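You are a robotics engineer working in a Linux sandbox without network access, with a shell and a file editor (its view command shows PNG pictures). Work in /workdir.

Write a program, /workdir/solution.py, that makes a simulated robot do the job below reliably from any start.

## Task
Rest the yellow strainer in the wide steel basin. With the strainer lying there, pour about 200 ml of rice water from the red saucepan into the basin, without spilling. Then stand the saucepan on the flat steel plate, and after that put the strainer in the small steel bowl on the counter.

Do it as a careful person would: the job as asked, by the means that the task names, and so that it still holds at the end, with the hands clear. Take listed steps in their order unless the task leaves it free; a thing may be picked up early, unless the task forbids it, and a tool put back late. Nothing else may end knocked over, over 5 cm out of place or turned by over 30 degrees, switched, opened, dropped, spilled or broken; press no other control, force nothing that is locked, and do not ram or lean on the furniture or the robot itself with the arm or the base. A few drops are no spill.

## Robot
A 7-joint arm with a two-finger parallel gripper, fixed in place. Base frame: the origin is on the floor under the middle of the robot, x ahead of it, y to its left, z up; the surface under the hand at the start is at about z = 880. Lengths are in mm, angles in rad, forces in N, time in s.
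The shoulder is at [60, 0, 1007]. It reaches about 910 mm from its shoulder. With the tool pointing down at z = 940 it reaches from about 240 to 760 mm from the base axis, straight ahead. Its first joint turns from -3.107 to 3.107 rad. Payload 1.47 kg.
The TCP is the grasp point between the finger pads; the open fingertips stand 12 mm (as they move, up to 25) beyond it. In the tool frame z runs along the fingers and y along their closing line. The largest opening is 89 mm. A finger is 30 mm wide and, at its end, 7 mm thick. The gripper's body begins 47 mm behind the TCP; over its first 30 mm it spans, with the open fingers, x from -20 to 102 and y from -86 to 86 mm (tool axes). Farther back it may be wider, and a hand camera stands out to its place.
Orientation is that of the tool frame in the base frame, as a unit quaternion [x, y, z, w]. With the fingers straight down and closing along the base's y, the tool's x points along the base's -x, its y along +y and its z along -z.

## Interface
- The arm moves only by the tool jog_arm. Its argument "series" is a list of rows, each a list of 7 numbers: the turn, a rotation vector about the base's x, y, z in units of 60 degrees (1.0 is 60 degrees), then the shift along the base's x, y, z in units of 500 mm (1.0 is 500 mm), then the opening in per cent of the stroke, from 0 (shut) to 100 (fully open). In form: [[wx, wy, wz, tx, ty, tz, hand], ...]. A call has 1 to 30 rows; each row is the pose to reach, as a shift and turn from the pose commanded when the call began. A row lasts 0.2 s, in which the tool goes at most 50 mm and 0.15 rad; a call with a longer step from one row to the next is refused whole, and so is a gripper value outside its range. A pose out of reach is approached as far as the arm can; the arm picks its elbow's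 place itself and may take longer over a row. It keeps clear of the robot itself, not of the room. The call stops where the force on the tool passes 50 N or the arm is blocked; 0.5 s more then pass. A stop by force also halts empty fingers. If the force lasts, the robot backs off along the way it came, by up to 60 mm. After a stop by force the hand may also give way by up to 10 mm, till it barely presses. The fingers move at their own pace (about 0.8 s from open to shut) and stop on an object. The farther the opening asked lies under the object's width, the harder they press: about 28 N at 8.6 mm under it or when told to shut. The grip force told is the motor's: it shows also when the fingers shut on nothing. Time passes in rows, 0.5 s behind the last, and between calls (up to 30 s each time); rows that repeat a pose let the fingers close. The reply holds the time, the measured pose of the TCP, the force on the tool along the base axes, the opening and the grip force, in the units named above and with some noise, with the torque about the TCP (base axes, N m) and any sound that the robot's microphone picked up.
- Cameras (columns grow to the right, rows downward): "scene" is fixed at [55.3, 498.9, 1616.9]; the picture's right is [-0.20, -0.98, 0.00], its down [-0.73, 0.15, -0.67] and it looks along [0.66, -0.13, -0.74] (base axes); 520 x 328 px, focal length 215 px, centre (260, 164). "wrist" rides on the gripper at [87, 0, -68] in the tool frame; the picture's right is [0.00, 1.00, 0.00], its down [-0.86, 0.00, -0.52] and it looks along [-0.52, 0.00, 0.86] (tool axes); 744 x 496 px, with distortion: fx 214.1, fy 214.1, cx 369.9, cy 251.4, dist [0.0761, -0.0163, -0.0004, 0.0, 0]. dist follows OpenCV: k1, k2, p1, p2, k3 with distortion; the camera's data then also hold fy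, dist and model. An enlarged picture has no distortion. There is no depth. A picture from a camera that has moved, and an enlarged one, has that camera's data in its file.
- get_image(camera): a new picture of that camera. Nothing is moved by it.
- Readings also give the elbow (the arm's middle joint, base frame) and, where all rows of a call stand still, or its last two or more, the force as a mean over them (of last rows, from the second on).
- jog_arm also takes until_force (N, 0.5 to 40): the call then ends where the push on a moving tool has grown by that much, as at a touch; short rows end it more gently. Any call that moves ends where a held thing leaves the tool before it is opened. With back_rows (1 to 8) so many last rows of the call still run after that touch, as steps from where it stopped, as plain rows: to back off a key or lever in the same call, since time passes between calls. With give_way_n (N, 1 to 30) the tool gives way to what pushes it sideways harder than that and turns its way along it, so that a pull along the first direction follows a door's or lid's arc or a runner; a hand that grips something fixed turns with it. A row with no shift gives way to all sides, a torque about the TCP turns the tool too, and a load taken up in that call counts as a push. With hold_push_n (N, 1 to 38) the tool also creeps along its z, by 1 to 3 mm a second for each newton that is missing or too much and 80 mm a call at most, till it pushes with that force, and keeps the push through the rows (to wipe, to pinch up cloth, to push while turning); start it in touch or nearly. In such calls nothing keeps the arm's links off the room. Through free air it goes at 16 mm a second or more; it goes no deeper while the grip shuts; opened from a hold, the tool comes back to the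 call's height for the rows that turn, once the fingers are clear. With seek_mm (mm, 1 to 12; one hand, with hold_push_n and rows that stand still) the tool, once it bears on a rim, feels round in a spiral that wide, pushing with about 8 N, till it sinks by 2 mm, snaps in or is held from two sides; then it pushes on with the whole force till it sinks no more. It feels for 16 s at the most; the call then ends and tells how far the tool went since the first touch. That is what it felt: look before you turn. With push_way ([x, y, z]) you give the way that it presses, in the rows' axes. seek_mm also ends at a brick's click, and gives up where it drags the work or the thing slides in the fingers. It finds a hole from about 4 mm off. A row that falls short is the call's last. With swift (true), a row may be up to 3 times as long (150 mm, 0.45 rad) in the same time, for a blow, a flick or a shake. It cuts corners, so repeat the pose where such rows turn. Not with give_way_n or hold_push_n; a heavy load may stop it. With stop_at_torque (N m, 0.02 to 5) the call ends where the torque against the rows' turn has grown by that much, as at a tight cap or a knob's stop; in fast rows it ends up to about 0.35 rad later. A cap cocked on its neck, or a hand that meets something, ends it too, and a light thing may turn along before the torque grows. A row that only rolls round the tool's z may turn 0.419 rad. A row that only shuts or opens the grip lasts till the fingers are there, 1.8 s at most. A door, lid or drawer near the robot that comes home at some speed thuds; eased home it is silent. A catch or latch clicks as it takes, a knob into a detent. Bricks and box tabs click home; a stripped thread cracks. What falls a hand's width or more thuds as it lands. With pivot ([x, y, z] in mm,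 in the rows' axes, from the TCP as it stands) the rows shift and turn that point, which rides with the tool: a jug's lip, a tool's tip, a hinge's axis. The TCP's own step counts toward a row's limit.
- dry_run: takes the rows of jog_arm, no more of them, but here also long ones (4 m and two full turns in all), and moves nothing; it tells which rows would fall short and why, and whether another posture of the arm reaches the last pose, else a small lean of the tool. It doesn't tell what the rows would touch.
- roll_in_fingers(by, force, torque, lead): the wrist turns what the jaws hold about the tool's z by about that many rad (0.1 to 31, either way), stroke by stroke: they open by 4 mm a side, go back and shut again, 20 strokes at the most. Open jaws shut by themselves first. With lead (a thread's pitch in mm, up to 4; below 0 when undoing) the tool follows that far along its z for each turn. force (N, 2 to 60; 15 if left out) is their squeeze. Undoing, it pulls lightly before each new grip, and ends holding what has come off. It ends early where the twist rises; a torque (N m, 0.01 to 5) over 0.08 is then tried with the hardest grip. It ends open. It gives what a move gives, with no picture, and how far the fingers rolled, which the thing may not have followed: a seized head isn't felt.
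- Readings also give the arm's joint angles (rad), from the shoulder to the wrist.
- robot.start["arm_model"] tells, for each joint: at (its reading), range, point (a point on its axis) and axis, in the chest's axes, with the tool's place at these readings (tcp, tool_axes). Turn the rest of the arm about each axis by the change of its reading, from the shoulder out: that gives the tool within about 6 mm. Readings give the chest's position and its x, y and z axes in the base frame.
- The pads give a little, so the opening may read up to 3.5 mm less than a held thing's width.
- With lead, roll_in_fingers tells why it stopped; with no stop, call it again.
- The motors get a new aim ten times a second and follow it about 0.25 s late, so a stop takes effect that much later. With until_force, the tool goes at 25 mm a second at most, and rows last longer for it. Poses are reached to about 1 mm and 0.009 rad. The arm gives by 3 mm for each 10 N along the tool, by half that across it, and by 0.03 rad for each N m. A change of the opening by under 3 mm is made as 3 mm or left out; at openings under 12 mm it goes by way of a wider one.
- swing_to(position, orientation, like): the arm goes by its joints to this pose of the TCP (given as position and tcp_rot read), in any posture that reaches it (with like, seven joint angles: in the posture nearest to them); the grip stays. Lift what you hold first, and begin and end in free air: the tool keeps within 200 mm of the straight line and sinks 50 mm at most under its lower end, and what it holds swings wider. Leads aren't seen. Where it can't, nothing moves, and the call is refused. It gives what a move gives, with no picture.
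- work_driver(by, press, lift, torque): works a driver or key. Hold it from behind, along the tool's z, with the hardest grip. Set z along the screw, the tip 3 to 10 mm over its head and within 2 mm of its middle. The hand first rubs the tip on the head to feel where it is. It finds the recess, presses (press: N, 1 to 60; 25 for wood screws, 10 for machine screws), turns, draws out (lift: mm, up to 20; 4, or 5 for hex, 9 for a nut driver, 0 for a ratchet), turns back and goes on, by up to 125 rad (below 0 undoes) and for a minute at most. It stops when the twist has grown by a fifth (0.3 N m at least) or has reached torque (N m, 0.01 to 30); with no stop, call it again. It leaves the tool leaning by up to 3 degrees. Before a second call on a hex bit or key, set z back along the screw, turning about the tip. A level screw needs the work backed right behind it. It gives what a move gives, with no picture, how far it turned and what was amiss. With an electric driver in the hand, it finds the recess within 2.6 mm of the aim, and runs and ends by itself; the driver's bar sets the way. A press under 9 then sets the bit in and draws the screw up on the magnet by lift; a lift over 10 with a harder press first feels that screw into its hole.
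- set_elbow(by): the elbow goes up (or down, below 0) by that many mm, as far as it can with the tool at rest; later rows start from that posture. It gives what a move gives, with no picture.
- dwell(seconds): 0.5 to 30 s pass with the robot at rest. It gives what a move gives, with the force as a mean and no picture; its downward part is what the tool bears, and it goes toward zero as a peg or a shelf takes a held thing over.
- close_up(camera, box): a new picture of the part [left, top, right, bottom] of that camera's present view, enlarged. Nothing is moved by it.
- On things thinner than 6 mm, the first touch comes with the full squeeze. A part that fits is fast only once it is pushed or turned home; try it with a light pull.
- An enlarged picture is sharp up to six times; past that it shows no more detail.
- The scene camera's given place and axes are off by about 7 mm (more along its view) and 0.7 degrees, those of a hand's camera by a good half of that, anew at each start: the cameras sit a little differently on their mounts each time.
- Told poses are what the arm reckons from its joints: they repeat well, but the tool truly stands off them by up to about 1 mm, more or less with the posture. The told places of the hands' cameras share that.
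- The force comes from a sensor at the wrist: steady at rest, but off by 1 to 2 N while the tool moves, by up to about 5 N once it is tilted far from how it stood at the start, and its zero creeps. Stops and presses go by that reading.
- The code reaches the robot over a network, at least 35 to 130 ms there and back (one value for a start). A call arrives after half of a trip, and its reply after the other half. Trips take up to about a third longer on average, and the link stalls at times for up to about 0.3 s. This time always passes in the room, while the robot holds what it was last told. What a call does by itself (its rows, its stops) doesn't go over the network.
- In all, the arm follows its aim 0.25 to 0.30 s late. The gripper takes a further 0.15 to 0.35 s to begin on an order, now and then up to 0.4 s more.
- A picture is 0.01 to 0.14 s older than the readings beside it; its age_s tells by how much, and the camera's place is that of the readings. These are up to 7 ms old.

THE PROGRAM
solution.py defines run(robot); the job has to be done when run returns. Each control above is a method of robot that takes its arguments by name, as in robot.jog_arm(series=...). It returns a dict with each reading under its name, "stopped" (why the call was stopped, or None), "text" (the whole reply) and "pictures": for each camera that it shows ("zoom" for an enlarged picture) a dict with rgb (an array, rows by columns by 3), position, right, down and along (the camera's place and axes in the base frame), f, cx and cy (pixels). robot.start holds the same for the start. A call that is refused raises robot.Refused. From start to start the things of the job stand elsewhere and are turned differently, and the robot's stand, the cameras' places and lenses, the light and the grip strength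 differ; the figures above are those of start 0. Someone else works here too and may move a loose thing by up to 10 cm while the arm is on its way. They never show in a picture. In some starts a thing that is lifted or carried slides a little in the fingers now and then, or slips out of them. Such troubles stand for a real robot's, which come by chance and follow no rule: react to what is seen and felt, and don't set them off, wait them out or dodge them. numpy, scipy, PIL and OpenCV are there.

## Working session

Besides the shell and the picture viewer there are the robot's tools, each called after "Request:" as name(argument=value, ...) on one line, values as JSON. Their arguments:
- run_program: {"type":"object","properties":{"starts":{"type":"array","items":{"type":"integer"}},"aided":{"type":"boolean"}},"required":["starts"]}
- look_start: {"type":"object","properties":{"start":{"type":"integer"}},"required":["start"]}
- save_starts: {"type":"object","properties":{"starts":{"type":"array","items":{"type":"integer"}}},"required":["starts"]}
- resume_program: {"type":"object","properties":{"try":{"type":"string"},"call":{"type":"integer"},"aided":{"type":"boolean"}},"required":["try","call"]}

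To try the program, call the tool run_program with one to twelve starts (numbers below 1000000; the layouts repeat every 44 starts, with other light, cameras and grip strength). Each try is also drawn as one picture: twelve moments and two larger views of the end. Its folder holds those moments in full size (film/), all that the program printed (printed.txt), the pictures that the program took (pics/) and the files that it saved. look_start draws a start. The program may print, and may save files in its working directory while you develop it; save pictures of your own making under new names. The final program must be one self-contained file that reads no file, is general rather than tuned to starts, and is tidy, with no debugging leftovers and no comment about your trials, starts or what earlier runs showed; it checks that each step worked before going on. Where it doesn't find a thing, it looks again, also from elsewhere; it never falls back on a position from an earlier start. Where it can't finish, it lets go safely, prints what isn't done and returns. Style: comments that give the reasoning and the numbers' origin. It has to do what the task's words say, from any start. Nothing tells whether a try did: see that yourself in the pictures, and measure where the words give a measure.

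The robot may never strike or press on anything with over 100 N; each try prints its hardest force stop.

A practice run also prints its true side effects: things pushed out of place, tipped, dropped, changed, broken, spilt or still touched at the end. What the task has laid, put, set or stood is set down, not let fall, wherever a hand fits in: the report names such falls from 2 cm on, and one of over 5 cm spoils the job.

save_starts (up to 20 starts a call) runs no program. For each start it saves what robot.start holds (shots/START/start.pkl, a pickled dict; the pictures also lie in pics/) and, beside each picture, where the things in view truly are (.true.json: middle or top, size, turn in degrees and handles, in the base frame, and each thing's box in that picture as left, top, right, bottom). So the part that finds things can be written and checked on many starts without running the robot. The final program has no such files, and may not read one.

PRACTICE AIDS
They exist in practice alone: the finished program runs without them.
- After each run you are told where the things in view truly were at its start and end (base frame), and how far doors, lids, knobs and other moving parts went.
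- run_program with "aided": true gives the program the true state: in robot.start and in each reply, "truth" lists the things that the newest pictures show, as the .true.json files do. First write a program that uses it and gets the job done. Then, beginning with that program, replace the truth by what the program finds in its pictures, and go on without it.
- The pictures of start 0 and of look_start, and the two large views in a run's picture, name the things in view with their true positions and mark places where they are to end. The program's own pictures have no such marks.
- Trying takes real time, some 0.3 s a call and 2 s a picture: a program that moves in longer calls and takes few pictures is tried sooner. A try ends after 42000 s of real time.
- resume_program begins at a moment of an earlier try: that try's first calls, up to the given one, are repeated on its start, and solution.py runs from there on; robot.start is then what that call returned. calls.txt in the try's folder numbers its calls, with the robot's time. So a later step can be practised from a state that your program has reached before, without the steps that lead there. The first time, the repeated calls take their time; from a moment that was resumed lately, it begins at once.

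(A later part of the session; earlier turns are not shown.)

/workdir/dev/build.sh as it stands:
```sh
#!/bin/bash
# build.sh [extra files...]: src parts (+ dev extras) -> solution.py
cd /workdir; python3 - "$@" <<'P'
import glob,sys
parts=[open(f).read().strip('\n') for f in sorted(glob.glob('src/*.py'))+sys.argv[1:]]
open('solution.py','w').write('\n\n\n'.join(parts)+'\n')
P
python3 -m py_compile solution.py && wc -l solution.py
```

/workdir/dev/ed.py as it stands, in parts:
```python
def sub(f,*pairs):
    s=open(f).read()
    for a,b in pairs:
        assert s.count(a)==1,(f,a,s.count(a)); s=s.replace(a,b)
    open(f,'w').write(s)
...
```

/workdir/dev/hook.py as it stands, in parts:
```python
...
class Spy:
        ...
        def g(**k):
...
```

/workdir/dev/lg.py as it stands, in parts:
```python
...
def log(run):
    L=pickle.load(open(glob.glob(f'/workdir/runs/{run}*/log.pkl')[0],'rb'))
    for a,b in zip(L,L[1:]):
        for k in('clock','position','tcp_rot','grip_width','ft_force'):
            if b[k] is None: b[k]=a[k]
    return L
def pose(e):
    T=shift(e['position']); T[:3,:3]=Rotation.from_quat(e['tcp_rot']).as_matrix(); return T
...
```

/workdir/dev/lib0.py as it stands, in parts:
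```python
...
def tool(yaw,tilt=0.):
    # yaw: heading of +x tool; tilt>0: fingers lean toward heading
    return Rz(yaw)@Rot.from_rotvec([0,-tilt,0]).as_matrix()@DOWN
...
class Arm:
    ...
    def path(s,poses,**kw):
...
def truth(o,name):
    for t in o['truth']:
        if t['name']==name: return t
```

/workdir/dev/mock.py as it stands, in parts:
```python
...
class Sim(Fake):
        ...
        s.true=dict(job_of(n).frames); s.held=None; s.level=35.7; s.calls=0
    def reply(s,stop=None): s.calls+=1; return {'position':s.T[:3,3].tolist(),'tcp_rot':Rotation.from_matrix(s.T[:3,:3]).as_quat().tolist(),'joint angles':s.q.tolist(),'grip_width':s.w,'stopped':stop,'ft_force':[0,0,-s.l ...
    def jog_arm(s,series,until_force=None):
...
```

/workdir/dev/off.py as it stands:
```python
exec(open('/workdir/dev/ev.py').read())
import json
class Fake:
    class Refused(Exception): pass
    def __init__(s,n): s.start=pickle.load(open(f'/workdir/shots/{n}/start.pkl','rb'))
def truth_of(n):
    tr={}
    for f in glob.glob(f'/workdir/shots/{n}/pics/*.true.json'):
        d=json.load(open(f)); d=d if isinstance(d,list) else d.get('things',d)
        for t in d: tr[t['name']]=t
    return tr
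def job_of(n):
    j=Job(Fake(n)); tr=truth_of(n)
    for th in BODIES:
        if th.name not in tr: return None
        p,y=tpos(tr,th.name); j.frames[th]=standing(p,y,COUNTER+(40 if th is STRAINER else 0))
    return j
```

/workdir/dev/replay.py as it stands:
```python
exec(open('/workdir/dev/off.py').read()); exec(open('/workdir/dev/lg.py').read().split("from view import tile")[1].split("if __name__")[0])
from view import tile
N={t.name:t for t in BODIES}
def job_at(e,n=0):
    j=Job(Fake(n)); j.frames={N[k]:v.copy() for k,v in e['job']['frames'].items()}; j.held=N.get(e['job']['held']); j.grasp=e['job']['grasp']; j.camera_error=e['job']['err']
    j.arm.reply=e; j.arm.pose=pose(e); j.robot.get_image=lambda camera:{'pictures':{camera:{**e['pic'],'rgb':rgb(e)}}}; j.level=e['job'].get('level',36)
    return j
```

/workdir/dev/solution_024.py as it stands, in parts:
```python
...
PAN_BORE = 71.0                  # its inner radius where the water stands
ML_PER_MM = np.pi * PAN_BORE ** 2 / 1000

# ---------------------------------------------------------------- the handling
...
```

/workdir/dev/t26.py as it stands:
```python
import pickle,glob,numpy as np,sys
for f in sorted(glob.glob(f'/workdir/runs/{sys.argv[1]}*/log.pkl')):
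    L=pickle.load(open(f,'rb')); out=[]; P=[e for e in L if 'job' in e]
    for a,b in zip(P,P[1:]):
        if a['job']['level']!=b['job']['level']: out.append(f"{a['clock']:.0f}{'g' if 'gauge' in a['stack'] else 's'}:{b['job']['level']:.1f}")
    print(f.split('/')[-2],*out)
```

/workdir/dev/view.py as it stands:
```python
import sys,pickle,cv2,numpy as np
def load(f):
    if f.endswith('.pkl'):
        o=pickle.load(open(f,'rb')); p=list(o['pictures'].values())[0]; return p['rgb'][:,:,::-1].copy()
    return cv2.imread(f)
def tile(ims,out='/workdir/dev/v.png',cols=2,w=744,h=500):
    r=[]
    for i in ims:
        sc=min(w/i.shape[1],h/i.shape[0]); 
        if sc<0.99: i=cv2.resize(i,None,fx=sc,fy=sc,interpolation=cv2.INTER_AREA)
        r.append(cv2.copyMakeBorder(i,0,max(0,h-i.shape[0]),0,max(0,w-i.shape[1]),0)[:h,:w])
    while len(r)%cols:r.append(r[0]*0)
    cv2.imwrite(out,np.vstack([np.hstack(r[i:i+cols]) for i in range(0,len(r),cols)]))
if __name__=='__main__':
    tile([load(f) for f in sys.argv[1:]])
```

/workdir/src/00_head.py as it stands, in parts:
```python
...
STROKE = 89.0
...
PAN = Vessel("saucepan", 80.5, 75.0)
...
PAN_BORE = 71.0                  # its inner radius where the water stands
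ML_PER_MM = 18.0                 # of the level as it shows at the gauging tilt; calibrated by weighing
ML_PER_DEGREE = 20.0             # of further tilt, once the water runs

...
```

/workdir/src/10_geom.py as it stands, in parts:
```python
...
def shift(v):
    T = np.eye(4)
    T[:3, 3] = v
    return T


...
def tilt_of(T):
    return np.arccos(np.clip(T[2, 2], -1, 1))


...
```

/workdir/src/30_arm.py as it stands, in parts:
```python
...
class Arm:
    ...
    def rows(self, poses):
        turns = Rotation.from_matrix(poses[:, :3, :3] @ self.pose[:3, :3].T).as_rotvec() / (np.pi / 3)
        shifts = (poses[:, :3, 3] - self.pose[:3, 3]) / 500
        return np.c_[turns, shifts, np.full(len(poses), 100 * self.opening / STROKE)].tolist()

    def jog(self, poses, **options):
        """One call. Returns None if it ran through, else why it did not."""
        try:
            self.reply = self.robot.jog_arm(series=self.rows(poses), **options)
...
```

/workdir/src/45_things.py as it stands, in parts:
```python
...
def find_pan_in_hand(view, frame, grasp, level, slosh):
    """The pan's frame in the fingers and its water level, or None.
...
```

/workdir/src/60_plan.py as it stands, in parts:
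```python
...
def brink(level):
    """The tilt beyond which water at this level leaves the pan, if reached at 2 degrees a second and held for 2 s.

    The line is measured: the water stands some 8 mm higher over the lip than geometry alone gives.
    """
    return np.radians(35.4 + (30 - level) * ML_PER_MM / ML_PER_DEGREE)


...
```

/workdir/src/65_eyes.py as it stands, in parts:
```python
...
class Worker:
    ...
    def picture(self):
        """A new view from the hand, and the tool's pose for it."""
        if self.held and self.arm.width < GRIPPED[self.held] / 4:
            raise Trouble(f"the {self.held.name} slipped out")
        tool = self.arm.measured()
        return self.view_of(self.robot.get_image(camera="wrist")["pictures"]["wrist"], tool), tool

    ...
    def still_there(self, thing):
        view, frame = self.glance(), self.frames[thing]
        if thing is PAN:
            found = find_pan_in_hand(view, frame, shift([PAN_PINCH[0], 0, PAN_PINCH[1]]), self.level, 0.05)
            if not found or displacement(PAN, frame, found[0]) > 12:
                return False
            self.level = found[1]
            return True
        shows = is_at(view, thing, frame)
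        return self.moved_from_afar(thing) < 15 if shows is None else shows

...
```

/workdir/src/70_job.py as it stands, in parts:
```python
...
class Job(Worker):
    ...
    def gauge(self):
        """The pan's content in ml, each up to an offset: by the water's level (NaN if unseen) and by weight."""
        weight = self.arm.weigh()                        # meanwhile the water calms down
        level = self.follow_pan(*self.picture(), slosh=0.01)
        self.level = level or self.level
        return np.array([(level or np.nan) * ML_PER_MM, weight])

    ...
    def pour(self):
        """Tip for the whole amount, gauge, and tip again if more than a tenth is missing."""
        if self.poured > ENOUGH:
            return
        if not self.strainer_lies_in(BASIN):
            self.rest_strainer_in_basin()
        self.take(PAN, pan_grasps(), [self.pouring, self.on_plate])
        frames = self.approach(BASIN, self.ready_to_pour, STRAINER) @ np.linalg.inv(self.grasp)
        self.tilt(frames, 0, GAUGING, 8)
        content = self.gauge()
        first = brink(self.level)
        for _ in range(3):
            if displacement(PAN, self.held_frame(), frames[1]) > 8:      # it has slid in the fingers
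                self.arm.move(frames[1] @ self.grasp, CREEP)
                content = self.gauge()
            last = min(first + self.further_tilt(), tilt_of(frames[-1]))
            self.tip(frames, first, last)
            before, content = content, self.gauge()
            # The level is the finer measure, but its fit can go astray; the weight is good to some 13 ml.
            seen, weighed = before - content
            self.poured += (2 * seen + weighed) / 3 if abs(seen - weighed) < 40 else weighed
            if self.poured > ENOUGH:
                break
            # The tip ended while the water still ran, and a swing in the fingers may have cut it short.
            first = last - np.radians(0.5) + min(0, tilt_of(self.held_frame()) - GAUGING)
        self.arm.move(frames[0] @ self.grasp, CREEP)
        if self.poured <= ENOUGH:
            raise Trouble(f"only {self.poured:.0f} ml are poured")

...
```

```bash
cd /workdir; python3 dev/t26.py 028; python3 dev/t14.py 028_start368,028_start323,027_start5,027_start368,027_start323,027_start413
```

```text
028_start187 34s:37.7 79g:35.5 102g:21.7 132s:23.0
028_start323 40s:37.8 84g:35.1 108g:24.9 117g:24.8 138g:21.7 172s:22.4
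028_start368 33s:37.6 132s:36.5 209g:37.7 232g:23.2 267s:23.2
028_start90 34s:37.1 79g:35.2 103g:21.8 149s:19.3
028_start368
   14 33 ['glance', '_g'] L37.6 tilt 0.1 true 0 [ 0. -2. -0.] pinch [ -0. -76. 106.] w 33.2
   19 41 ['glance', '_g'] L36.5 tilt 1.6 true 1 [ 0. -2. -1.] pinch [  0. -72.  45.] w 5.6
   24 55 ['glance', '_g'] L35.8 tilt 4.9 true 5 [ 0. -3. -1.] pinch [ -0. -72.  50.] w 6.3
   30 71 ['glance', '_g'] L38.2 tilt 5.7 true 5 [-1. -4.  2.] pinch [ -1. -72.  54.] w 6.6
   34 84 ['glance', '_g'] L37.8 tilt 0.9 true 1 [-1. -4. -1.] pinch [ -0. -72.  52.] w 6.6
   38 97 ['glance', '_g'] L35.2 tilt 8.9 true 9 [-0. -9. -0.] pinch [ -1. -72.  60.] w 9.4
   42 106 ['glance', '_g'] L36.1 tilt 0.4 true 1 [ -0. -10.  -1.] pinch [ -1. -73.  59.] w 9.4
   56 132 ['glance', '_g'] L36.5 tilt 0.2 true 0 [-0. -9. -1.] pinch [ -1. -76. 106.] w 33.6
   61 140 ['glance', '_g'] L34.5 tilt 0.9 true 1 [-0. -9. -1.] pinch [  0. -71.  45.] w 4.9
   66 155 ['glance', '_g'] L34.8 tilt 0.2 true 3 [  0. -11.  -5.] pinch [  0. -71.  50.] w 5.2
   72 170 ['glance', '_g'] L36.9 tilt 3.0 true 3 [ -1. -10.  -1.] pinch [  0. -71.  51.] w 5.2
   76 184 ['glance', '_g'] L37.9 tilt 0.6 true 0 [ -2. -10.   1.] pinch [  0. -72.  52.] w 5.2
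   80 198 ['glance', '_g'] L38.2 tilt 2.3 true 2 [ -1. -11.   1.] pinch [  0. -72.  53.] w 5.6
   82 199 ['glance', '_g'] L36.8 tilt 2.3 true 0 [ -1. -12.  -1.] pinch [  0. -71.  54.] w 5.6
   90 209 ['gauge', 'pour'] L37.7 tilt 14.2 true 16 [ -1. -11.   0.] pinch [  0. -71.  55.] w 5.6
   101 232 ['gauge', 'pour'] L23.2 tilt 15.0 true 16 [ -1. -11.   0.] pinch [  0. -72.  52.] w 5.6
   105 242 ['glance', '_g'] L22.6 tilt 0.7 true 1 [ -1. -11.  -1.] pinch [  0. -72.  52.] w 5.6
   111 257 ['glance', '_g'] L23.7 tilt 0.0 true 1 [ -1. -11.  -1.] pinch [  0. -72.  52.] w 5.6
028_start323
   18 40 ['glance', '_g'] L37.8 tilt 0.2 true 0 [ 0. -0. -1.] pinch [ 17.  76. 103.] w 33.3
   23 48 ['glance', '_g'] L36.0 tilt 1.6 true 0 [ 1.  1. -1.] pinch [-0. 72. 45.] w 6.8
   28 59 ['glance', '_g'] L33.3 tilt 0.6 true 2 [ 0.  1. -3.] pinch [-0. 71. 44.] w 6.8
   34 74 ['glance', '_g'] L35.1 tilt 0.7 true 1 [ 1.  2. -2.] pinch [-0. 72. 44.] w 6.8
   42 84 ['gauge', 'pour'] L35.1 tilt 14.4 true 14 [ 1.  1. -2.] pinch [ 0. 72. 45.] w 6.8
   53 108 ['gauge', 'pour'] L24.9 tilt 11.0 true 11 [ 1.  2. -3.] pinch [ 0. 72. 45.] w 6.1
   60 117 ['gauge', 'pour'] L24.8 tilt 13.7 true 14 [ 0.  2. -4.] pinch [ 0. 72. 44.] w 6.1
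   70 138 ['gauge', 'pour'] L21.7 tilt 13.8 true 14 [ 1.  2. -4.] pinch [ 0. 72. 44.] w 6.1
   77 154 ['glance', '_g'] L25.0 tilt 1.1 true 2 [ 1.  2. -1.] pinch [ 0. 72. 45.] w 6.1
   80 161 ['glance', '_g'] L21.2 tilt 2.0 true 2 [-0.  0. -7.] pinch [ 0. 71. 44.] w 6.1
   82 163 ['glance', '_g'] L20.9 tilt 1.8 true 3 [-0.  1. -4.] pinch [ 0. 71. 44.] w 6.1
027_start5
   43 84 ['glance', '_g'] L38.4 tilt 0.5 true 0 [-0.  0.  1.] pinch [ -2. -83. 100.] w 32.4
   48 92 ['glance', '_g'] L35.1 tilt 1.7 true 1 [-0. -0. -3.] pinch [-30. -65.  51.] w 8.3
   53 105 ['glance', '_g'] L35.5 tilt 0.2 true 2 [-1. -1. -2.] pinch [-30. -65.  51.] w 8.3
   56 110 ['glance', '_g'] L34.1 tilt 0.5 true 2 [-0. -1. -3.] pinch [-30. -65.  50.] w 8.3
   64 120 ['gauge', 'pour'] L32.1 tilt 16.1 true 14 [ 0.  0. -4.] pinch [-30. -64.  44.] w 8.3
   75 144 ['gauge', 'pour'] L22.4 tilt 10.7 true 9 [-0.  0. -4.] pinch [-30. -64.  47.] w 7.6
   82 152 ['gauge', 'pour'] L20.5 tilt 13.4 true 12 [ 0.  0. -4.] pinch [-30. -64.  46.] w 7.6
   92 172 ['gauge', 'pour'] L17.3 tilt 12.3 true 13 [-1.  1. -6.] pinch [-30. -64.  46.] w 7.6
   98 189 ['glance', '_g'] L23.0 tilt 1.3 true 0 [-1.  0. -3.] pinch [-30. -64.  49.] w 7.6
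   101 196 ['glance', '_g'] L18.3 tilt 1.2 true 2 [ 0.  2. -1.] pinch [-30. -64.  50.] w 7.6
027_start368
   63 124 ['glance', '_g'] L37.5 tilt 0.0 true 0 [ 0. -0. -1.] pinch [  0. -76. 106.] w 33.2
   68 132 ['glance', '_g'] L35.5 tilt 1.5 true 1 [ 0. -0. -0.] pinch [ -0. -72.  46.] w 5.6
   71 142 ['glance', '_g'] L36.5 tilt 0.6 true 0 [ 0.  0. -1.] pinch [ -0. -72.  46.] w 5.6
   74 148 ['glance', '_g'] L39.3 tilt 1.9 true 0 [-1.  2. -1.] pinch [ -0. -72.  48.] w 5.6
   81 158 ['gauge', 'pour'] L37.5 tilt 13.2 true 14 [-1.  1. -1.] pinch [ -0. -71.  48.] w 5.6
   92 181 ['gauge', 'pour'] L27.4 tilt 14.5 true 15 [ 0. -0. -2.] pinch [  0. -71.  47.] w 5.6
   99 198 ['glance', '_g'] L21.9 tilt 2.0 true 3 [-0.  1. -1.] pinch [  0. -71.  45.] w 5.6
   104 207 ['glance', '_g'] L22.5 tilt 0.9 true 2 [ 0.  1. -5.] pinch [  0. -71.  47.] w 5.6
027_start323
   45 90 ['glance', '_g'] L37.4 tilt 0.3 true 0 [-0. -1.  0.] pinch [  1.  78. 106.] w 32.6
   50 98 ['glance', '_g'] L35.8 tilt 1.3 true 1 [ 0. -0. -0.] pinch [ 0. 71. 46.] w 5.4
   55 114 ['glance', '_g'] L32.3 tilt 1.2 true 1 [ 1.  1. -4.] pinch [ 0. 71. 44.] w 5.4
   58 120 ['glance', '_g'] L34.6 tilt 0.2 true 1 [ 0. -0. -3.] pinch [ 0. 71. 46.] w 5.4
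   65 130 ['gauge', 'pour'] L34.5 tilt 13.4 true 14 [ 1.  1. -3.] pinch [-0. 71. 45.] w 5.4
   76 154 ['gauge', 'pour'] L19.0 tilt 14.0 true 15 [ 2.  1. -4.] pinch [ 0. 71. 45.] w 5.1
   80 163 ['glance', '_g'] L17.1 tilt 0.6 true 1 [ 2.  1. -5.] pinch [ 0. 71. 44.] w 5.1
   87 182 ['glance', '_g'] L17.5 tilt 0.5 true 1 [ 1.  0. -6.] pinch [-0. 71. 43.] w 5.1
027_start413
   45 92 ['glance', '_g'] L38.4 tilt 0.1 true 0 [-0.  1. -1.] pinch [  0.  77. 106.] w 32.8
   50 101 ['glance', '_g'] L36.6 tilt 0.8 true 1 [-1.  2. -0.] pinch [ 0. 72. 45.] w 5.6
   53 110 ['glance', '_g'] L34.5 tilt 0.5 true 0 [ 1.  1. -0.] pinch [ 0. 72. 44.] w 5.6
   56 116 ['glance', '_g'] L35.2 tilt 0.5 true 1 [ 0.  1. -1.] pinch [ 0. 71. 44.] w 5.6
   63 126 ['gauge', 'pour'] L33.4 tilt 13.6 true 14 [-1.  0. -2.] pinch [ 0. 71. 44.] w 5.6
   74 152 ['gauge', 'pour'] L21.8 tilt 15.3 true 15 [-0.  2. -0.] pinch [-0. 72. 51.] w 6.0
   81 169 ['glance', '_g'] L20.5 tilt 2.9 true 2 [-0.  3. -1.] pinch [-0. 72. 49.] w 6.0
   86 181 ['glance', '_g'] L17.3 tilt 4.0 true 4 [ 1.  5. -3.] pinch [-0. 72. 49.] w 6.5
   88 183 ['glance', '_g'] L10.9 tilt 0.6 true 1 [ 2.  5. -3.] pinch [-0. 72. 49.] w 6.5
```

```bash
cd /workdir; cat > dev/t27.py <<'P'
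import pickle,glob,numpy as np,sys
for f in sorted(glob.glob(f'/workdir/runs/02[478]*/log.pkl')):
    L=pickle.load(open(f,'rb'))
    k=[i for i,e in enumerate(L) if 'job' in e and e['job']['held']=='saucepan']
    if not k: continue
    i=k[0]
    print(f.split('/')[-2],[(e['call'][:3],round(e['ft_force'][2],2)) for e in L[i-7:i+1] if e['call']!='get_image'],round(L[i]['job'].get('level',0),1))
P
python3 dev/t27.py
```

```text
024_start1 [('jog', 0.4), ('jog', 0.6), ('jog', 0.8), ('jog', 0.8), ('dwe', 0.7), ('jog', -8.2)] 37.5
024_start12 [('jog', 0.0), ('jog', 0.0), ('jog', 0.1), ('jog', 0.1), ('dwe', 0.1), ('jog', -8.6)] 37.5
024_start20 [('jog', -0.5), ('jog', -0.4), ('jog', -0.3), ('jog', -0.5), ('dwe', -0.3), ('jog', -9.0)] 37.5
024_start22 [('jog', 0.2), ('jog', 0.4), ('jog', 0.1), ('jog', 0.4), ('dwe', 0.2), ('jog', -8.0)] 37.5
024_start24 [('jog', -0.6), ('jog', -0.1), ('jog', -0.1), ('jog', 0.8), ('dwe', 1.6), ('jog', -8.4)] 37.5
024_start27 [('jog', -0.7), ('jog', -0.3), ('jog', -0.6), ('jog', -0.6), ('dwe', -0.6), ('jog', -8.5)] 37.5
024_start31 [('jog', 0.1), ('jog', 0.0), ('jog', 0.0), ('jog', -0.1), ('dwe', -0.1), ('jog', -8.4)] 37.5
024_start4 [('jog', 0.1), ('jog', -0.3), ('jog', -0.1), ('jog', -0.4), ('dwe', -0.1), ('jog', -8.7)] 37.5
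024_start5 [('jog', 0.4), ('jog', 0.4), ('jog', 0.3), ('jog', 0.2), ('dwe', 0.0), ('jog', -8.1)] 37.5
024_start6 [('jog', -0.1), ('jog', 0.1), ('jog', 0.0), ('jog', 0.2), ('dwe', 0.0), ('jog', -8.6)] 37.5
024_start8 [('jog', 0.3), ('jog', -0.1), ('jog', 0.3), ('jog', 0.5), ('dwe', 0.5), ('jog', -8.4)] 37.5
024_start9 [('jog', 0.2), ('jog', 0.1), ('jog', 0.1), ('jog', 0.0), ('dwe', 0.7), ('jog', -8.2)] 37.5
027_start142 [('jog', 0.2), ('jog', -0.2), ('jog', 0.1), ('jog', 0.3), ('dwe', 0.3), ('jog', -8.1)] 37.3
027_start187 [('jog', -0.2), ('jog', 0.6), ('jog', 0.4), ('jog', 0.9), ('dwe', 1.0), ('jog', -8.3)] 36.7
027_start233 [('jog', 0.2), ('jog', 0.3), ('jog', 0.4), ('jog', 0.4), ('dwe', 0.3), ('jog', -7.9)] 37.5
027_start27 [('jog', -0.7), ('jog', -0.5), ('jog', -1.1), ('jog', -0.5), ('dwe', -0.5), ('jog', -8.7)] 38.5
027_start278 [('jog', 0.4), ('jog', 0.5), ('jog', 0.4), ('jog', 0.3), ('dwe', 0.3), ('jog', -8.5)] 37.2
027_start323 [('jog', -0.1), ('jog', -0.5), ('jog', -0.3), ('jog', 0.6), ('dwe', 0.2), ('jog', -8.3)] 37.4
027_start368 [('jog', 0.6), ('jog', 0.7), ('jog', 0.8), ('jog', 0.5), ('dwe', 0.5), ('jog', -8.0)] 37.5
027_start413 [('jog', -0.1), ('jog', 0.1), ('jog', 0.1), ('jog', -0.1), ('dwe', 0.0), ('jog', -8.1)] 38.4
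027_start458 [('jog', 0.2), ('jog', 0.2), ('jog', 0.2), ('jog', 0.5), ('dwe', 0.3), ('jog', -8.2)] 37.5
027_start47 [('jog', 0.3), ('jog', 0.1), ('jog', 0.2), ('jog', 0.9), ('dwe', 0.7), ('jog', -8.2)] 37.7
027_start5 [('jog', 0.3), ('jog', 0.4), ('jog', 0.4), ('jog', 0.1), ('dwe', 0.1), ('jog', -8.2)] 38.4
027_start90 [('jog', 0.2), ('jog', 0.1), ('jog', 0.4), ('jog', 0.3), ('dwe', 0.3), ('jog', -8.2)] 37.7
028_start187 [('jog', -0.2), ('jog', -0.2), ('jog', 0.0), ('jog', 0.1), ('dwe', 0.5), ('jog', -8.6)] 37.7
028_start323 [('jog', 0.0), ('jog', 0.1), ('jog', 0.1), ('jog', 1.5), ('dwe', 1.1), ('jog', -8.2)] 37.8
028_start368 [('jog', 0.4), ('jog', 0.5), ('jog', 0.3), ('jog', 0.3), ('dwe', 0.2), ('jog', -8.5)] 37.6
028_start90 [('jog', 0.3), ('jog', 0.2), ('jog', 0.1), ('jog', 0.1), ('dwe', 0.5), ('jog', -8.1)] 37.1
```

```bash
cd /workdir; cat > dev/t28.py <<'P'
exec(open('/workdir/dev/replay.py').read())
import glob
R=[]
for f in sorted(glob.glob('/workdir/runs/02[478]*/log.pkl')):
    L=pickle.load(open(f,'rb')); st=None
    for i,e in enumerate(L):
        if 'pic' in e and e['call']=='get_image' and e['camera']=='wrist':
            t=truth(e).get('saucepan')
            if 'gauge' in e['stack']:
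                j=job_at(e); v,tool=j.picture(); F=tool@np.linalg.inv(j.grasp); g=find_pan_in_hand(v,F,j.grasp,j.level,0.01)
                if g and t:
                    R.append((st,g[1],np.degrees(tilt_of(g[0])),t['tilt'])); print(f.split('/')[-2],np.round(R[-1],1))
                break
            elif not e['job']['held'] and 'still_there' in e['stack'] and t and 'take' in e['stack'] and e['grip_width']<40:
                j=job_at(e); v,tool=j.picture(); g=find_pan_in_hand(v,j.frames[PAN],shift([72,0,46]),j.level,0.05); st=g and g[1]
R=np.array(R,float); print(R.mean(0),R.std(0))
for w in (0,.25,.5,.75,1):
    lev=w*(R[:,0]-2.2)+(1-w)*R[:,1]; peak=35.4+(30-lev)*.9+10+R[:,3]-R[:,2]; print(w,peak.mean().round(2),peak.std().round(2),peak.min().round(1),peak.max().round(1))
P
python3 dev/t28.py
```

```text
024_start1 [37.3 35.6 13.5 13. ]
024_start12 [37.6 35.6 13.9 14. ]
024_start20 [37.5 35.6 14.  14. ]
024_start22 [37.1 35.1 13.8 13. ]
024_start24 [36.8 35.9 13.7 14. ]
024_start27 [38.8 35.8 13.8 14. ]
024_start31 [37.8 35.7 13.5 14. ]
024_start4 [38.3 33.9 14.8 15. ]
024_start5 [37.6 35.4 12.1 12. ]
024_start6 [37.3 35.6 13.8 14. ]
024_start8 [37.3 35.8 13.4 14. ]
024_start9 [37.4 39.3 14.6 13. ]
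027_start142 [35.8 35.4 13.8 14. ]
027_start187 [36.7 35.2 13.9 14. ]
027_start233 [36.6 36.1 14.3 14. ]
027_start27 [38.5 35.5 14.1 14. ]
027_start278 [37.2 35.5 13.4 13. ]
027_start323 [37.4 34.5 13.4 14. ]
027_start368 [37.5 37.5 13.2 14. ]
027_start413 [38.4 33.4 13.6 14. ]
027_start458 [37.5 35.4 13.8 14. ]
027_start47 [37.7 35.6 13.5 13. ]
027_start5 [38.4 32.1 16.1 14. ]
027_start90 [37.7 35.4 13.2 13. ]
028_start187 [37.7 35.5 13.5 13. ]
028_start323 [37.8 35.1 14.4 14. ]
028_start368 [36.5 37.7 14.2 16. ]
028_start90 [37.1 35.2 13.9 14. ]
[37.47 35.51 13.83 13.79] [0.65 1.26 0.66 0.72]
0 40.39 1.19 35.5 42.7
0.25 40.45 0.96 36.4 42.1
0.5 40.5 0.84 37.3 41.8
0.75 40.55 0.86 38.2 42.6
1 40.61 1.02 37.7 43.4
```

```bash
cd /workdir
python3 - <<'P'
exec(open('dev/ed.py').read())
sub('src/00_head.py',
("ML_PER_MM = 18.0                 # of the level as it shows at the gauging tilt; calibrated by weighing\nML_PER_DEGREE = 20.0 ","ML_PER_MM = np.pi * PAN_BORE ** 2 / 1000\nML_PER_DEGREE = 17.5 "))
sub('src/60_plan.py',("np.radians(35.4 + (30","np.radians(34 + (30"))
sub('src/30_arm.py',("""        turns = Rotation.from_matrix(poses[:, :3, :3] @ self.pose[:3, :3].T).as_rotvec() / (np.pi / 3)
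        shifts = (poses[:, :3, 3] - self.pose[:3, 3]) / 500
        return np.c_[turns, shifts, np.full(len(poses), 100 * self.opening / STROKE)].tolist()
""","""        turns = Rotation.from_matrix(poses[:, :3, :3] @ self.pose[:3, :3].T).as_rotvec()
        for i in range(1, len(turns)):           # past half a turn, keep going the same way round
            if np.linalg.norm(turns[i] - turns[i - 1]) > np.pi:
                turns[i] *= 1 - 2 * np.pi / np.linalg.norm(turns[i])
        shifts = poses[:, :3, 3] - self.pose[:3, 3]
        return np.c_[turns / (np.pi / 3), shifts / 500, np.full(len(poses), 100 * self.opening / STROKE)].tolist()
"""))
sub('src/65_eyes.py',("            self.level = found[1]\n","            self.level = 0.95 * found[1]                 # it reads that much lower from the grasp\n"))
sub('src/70_job.py',("""        content = self.gauge()
        first = brink(self.level)
""","""        earlier, content = self.level, self.gauge()
        first = brink((earlier + self.level) / 2)        # each look is a mm or so off
"""),
("""            # The level is the finer measure, but its fit can go astray; the weight is good to some 13 ml.
""","""            # Either measure is good to some 13 ml, but the level's fit can go astray.
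"""),
("(2 * seen + weighed) / 3 if","(seen + weighed) / 2 if"))
P
cat dev/t19.py; python3 - <<'P'
import pickle,glob,cv2,numpy as np,sys
sys.path.insert(0,'/workdir/dev')
ims=[]
for f in sorted(glob.glob('/workdir/runs/027*/log.pkl')):
    L=pickle.load(open(f,'rb'))
    for e in L:
        if e.get('tag')=='stream':
            im=cv2.resize(cv2.imdecode(e['pic']['rgb'],1)[...,::-1].copy(),(480,300)); cv2.putText(im,f.split('/')[-2],(5,20),0,0.6,(255,0,0),2); ims.append(im); break
cv2.imwrite('/workdir/dev/v.png',np.vstack([np.hstack(ims[i:i+3]) for i in range(0,12,3)]))
P
```

```text
exec(open('/workdir/dev/replay.py').read())
L=pickle.load(open(f'/workdir/runs/{sys.argv[1]}/log.pkl','rb'))
tile([(255*(bgr(L[int(i)])/255)**.8).astype(np.uint8) for i in sys.argv[2:]])
```

View /workdir/dev/v.png

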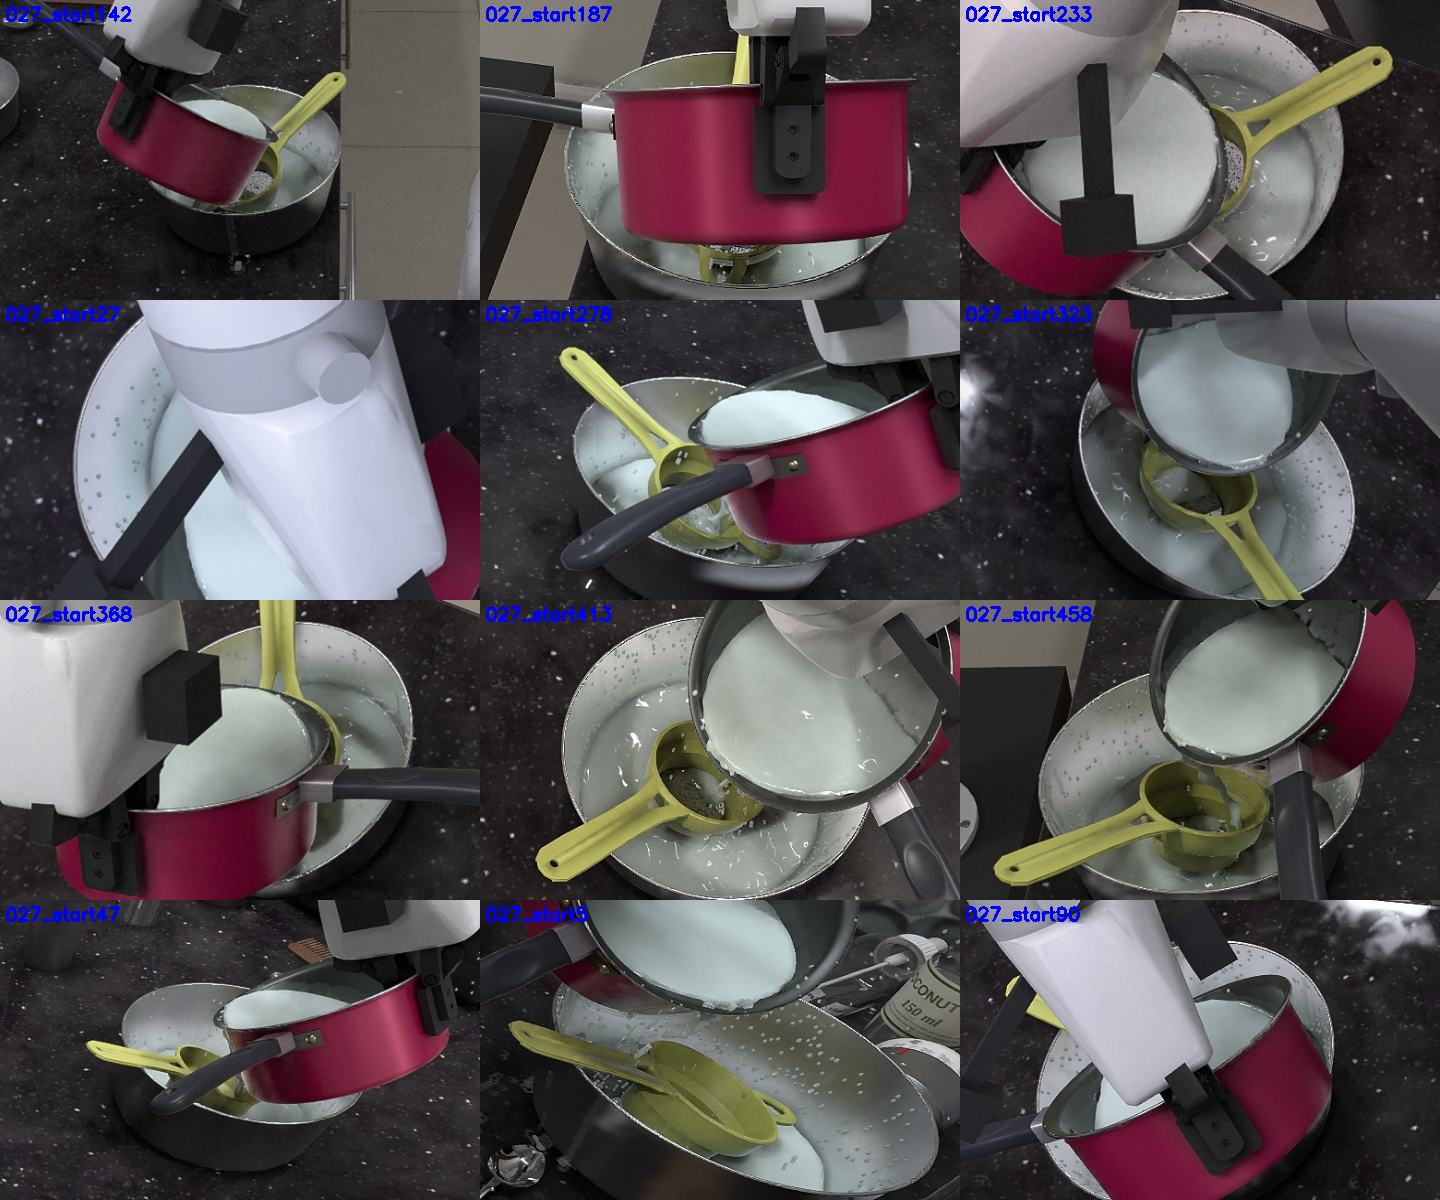

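```bash
cd /workdir; sed -i 's/-35.4))/-34))/; s/s.level\*.1766/s.level*.1553/' dev/mock.py; dev/build.sh; python3 dev/mock.py 0,1,2,5,27,29; dev/build.sh dev/hook.py; cp solution.py dev/solution_029.py
```

```text
1678 solution.py
0 robot 212s wet 138s calls 93 poured 214 cpu 10
1 robot 261s wet 178s calls 114 poured 203 cpu 11
2 robot 218s wet 148s calls 97 poured 214 cpu 12
5 robot 229s wet 155s calls 103 poured 195 cpu 11
27 robot 233s wet 152s calls 109 poured 193 cpu 9
29 robot 247s wet 155s calls 107 poured 196 cpu 8
1758 solution.py
```

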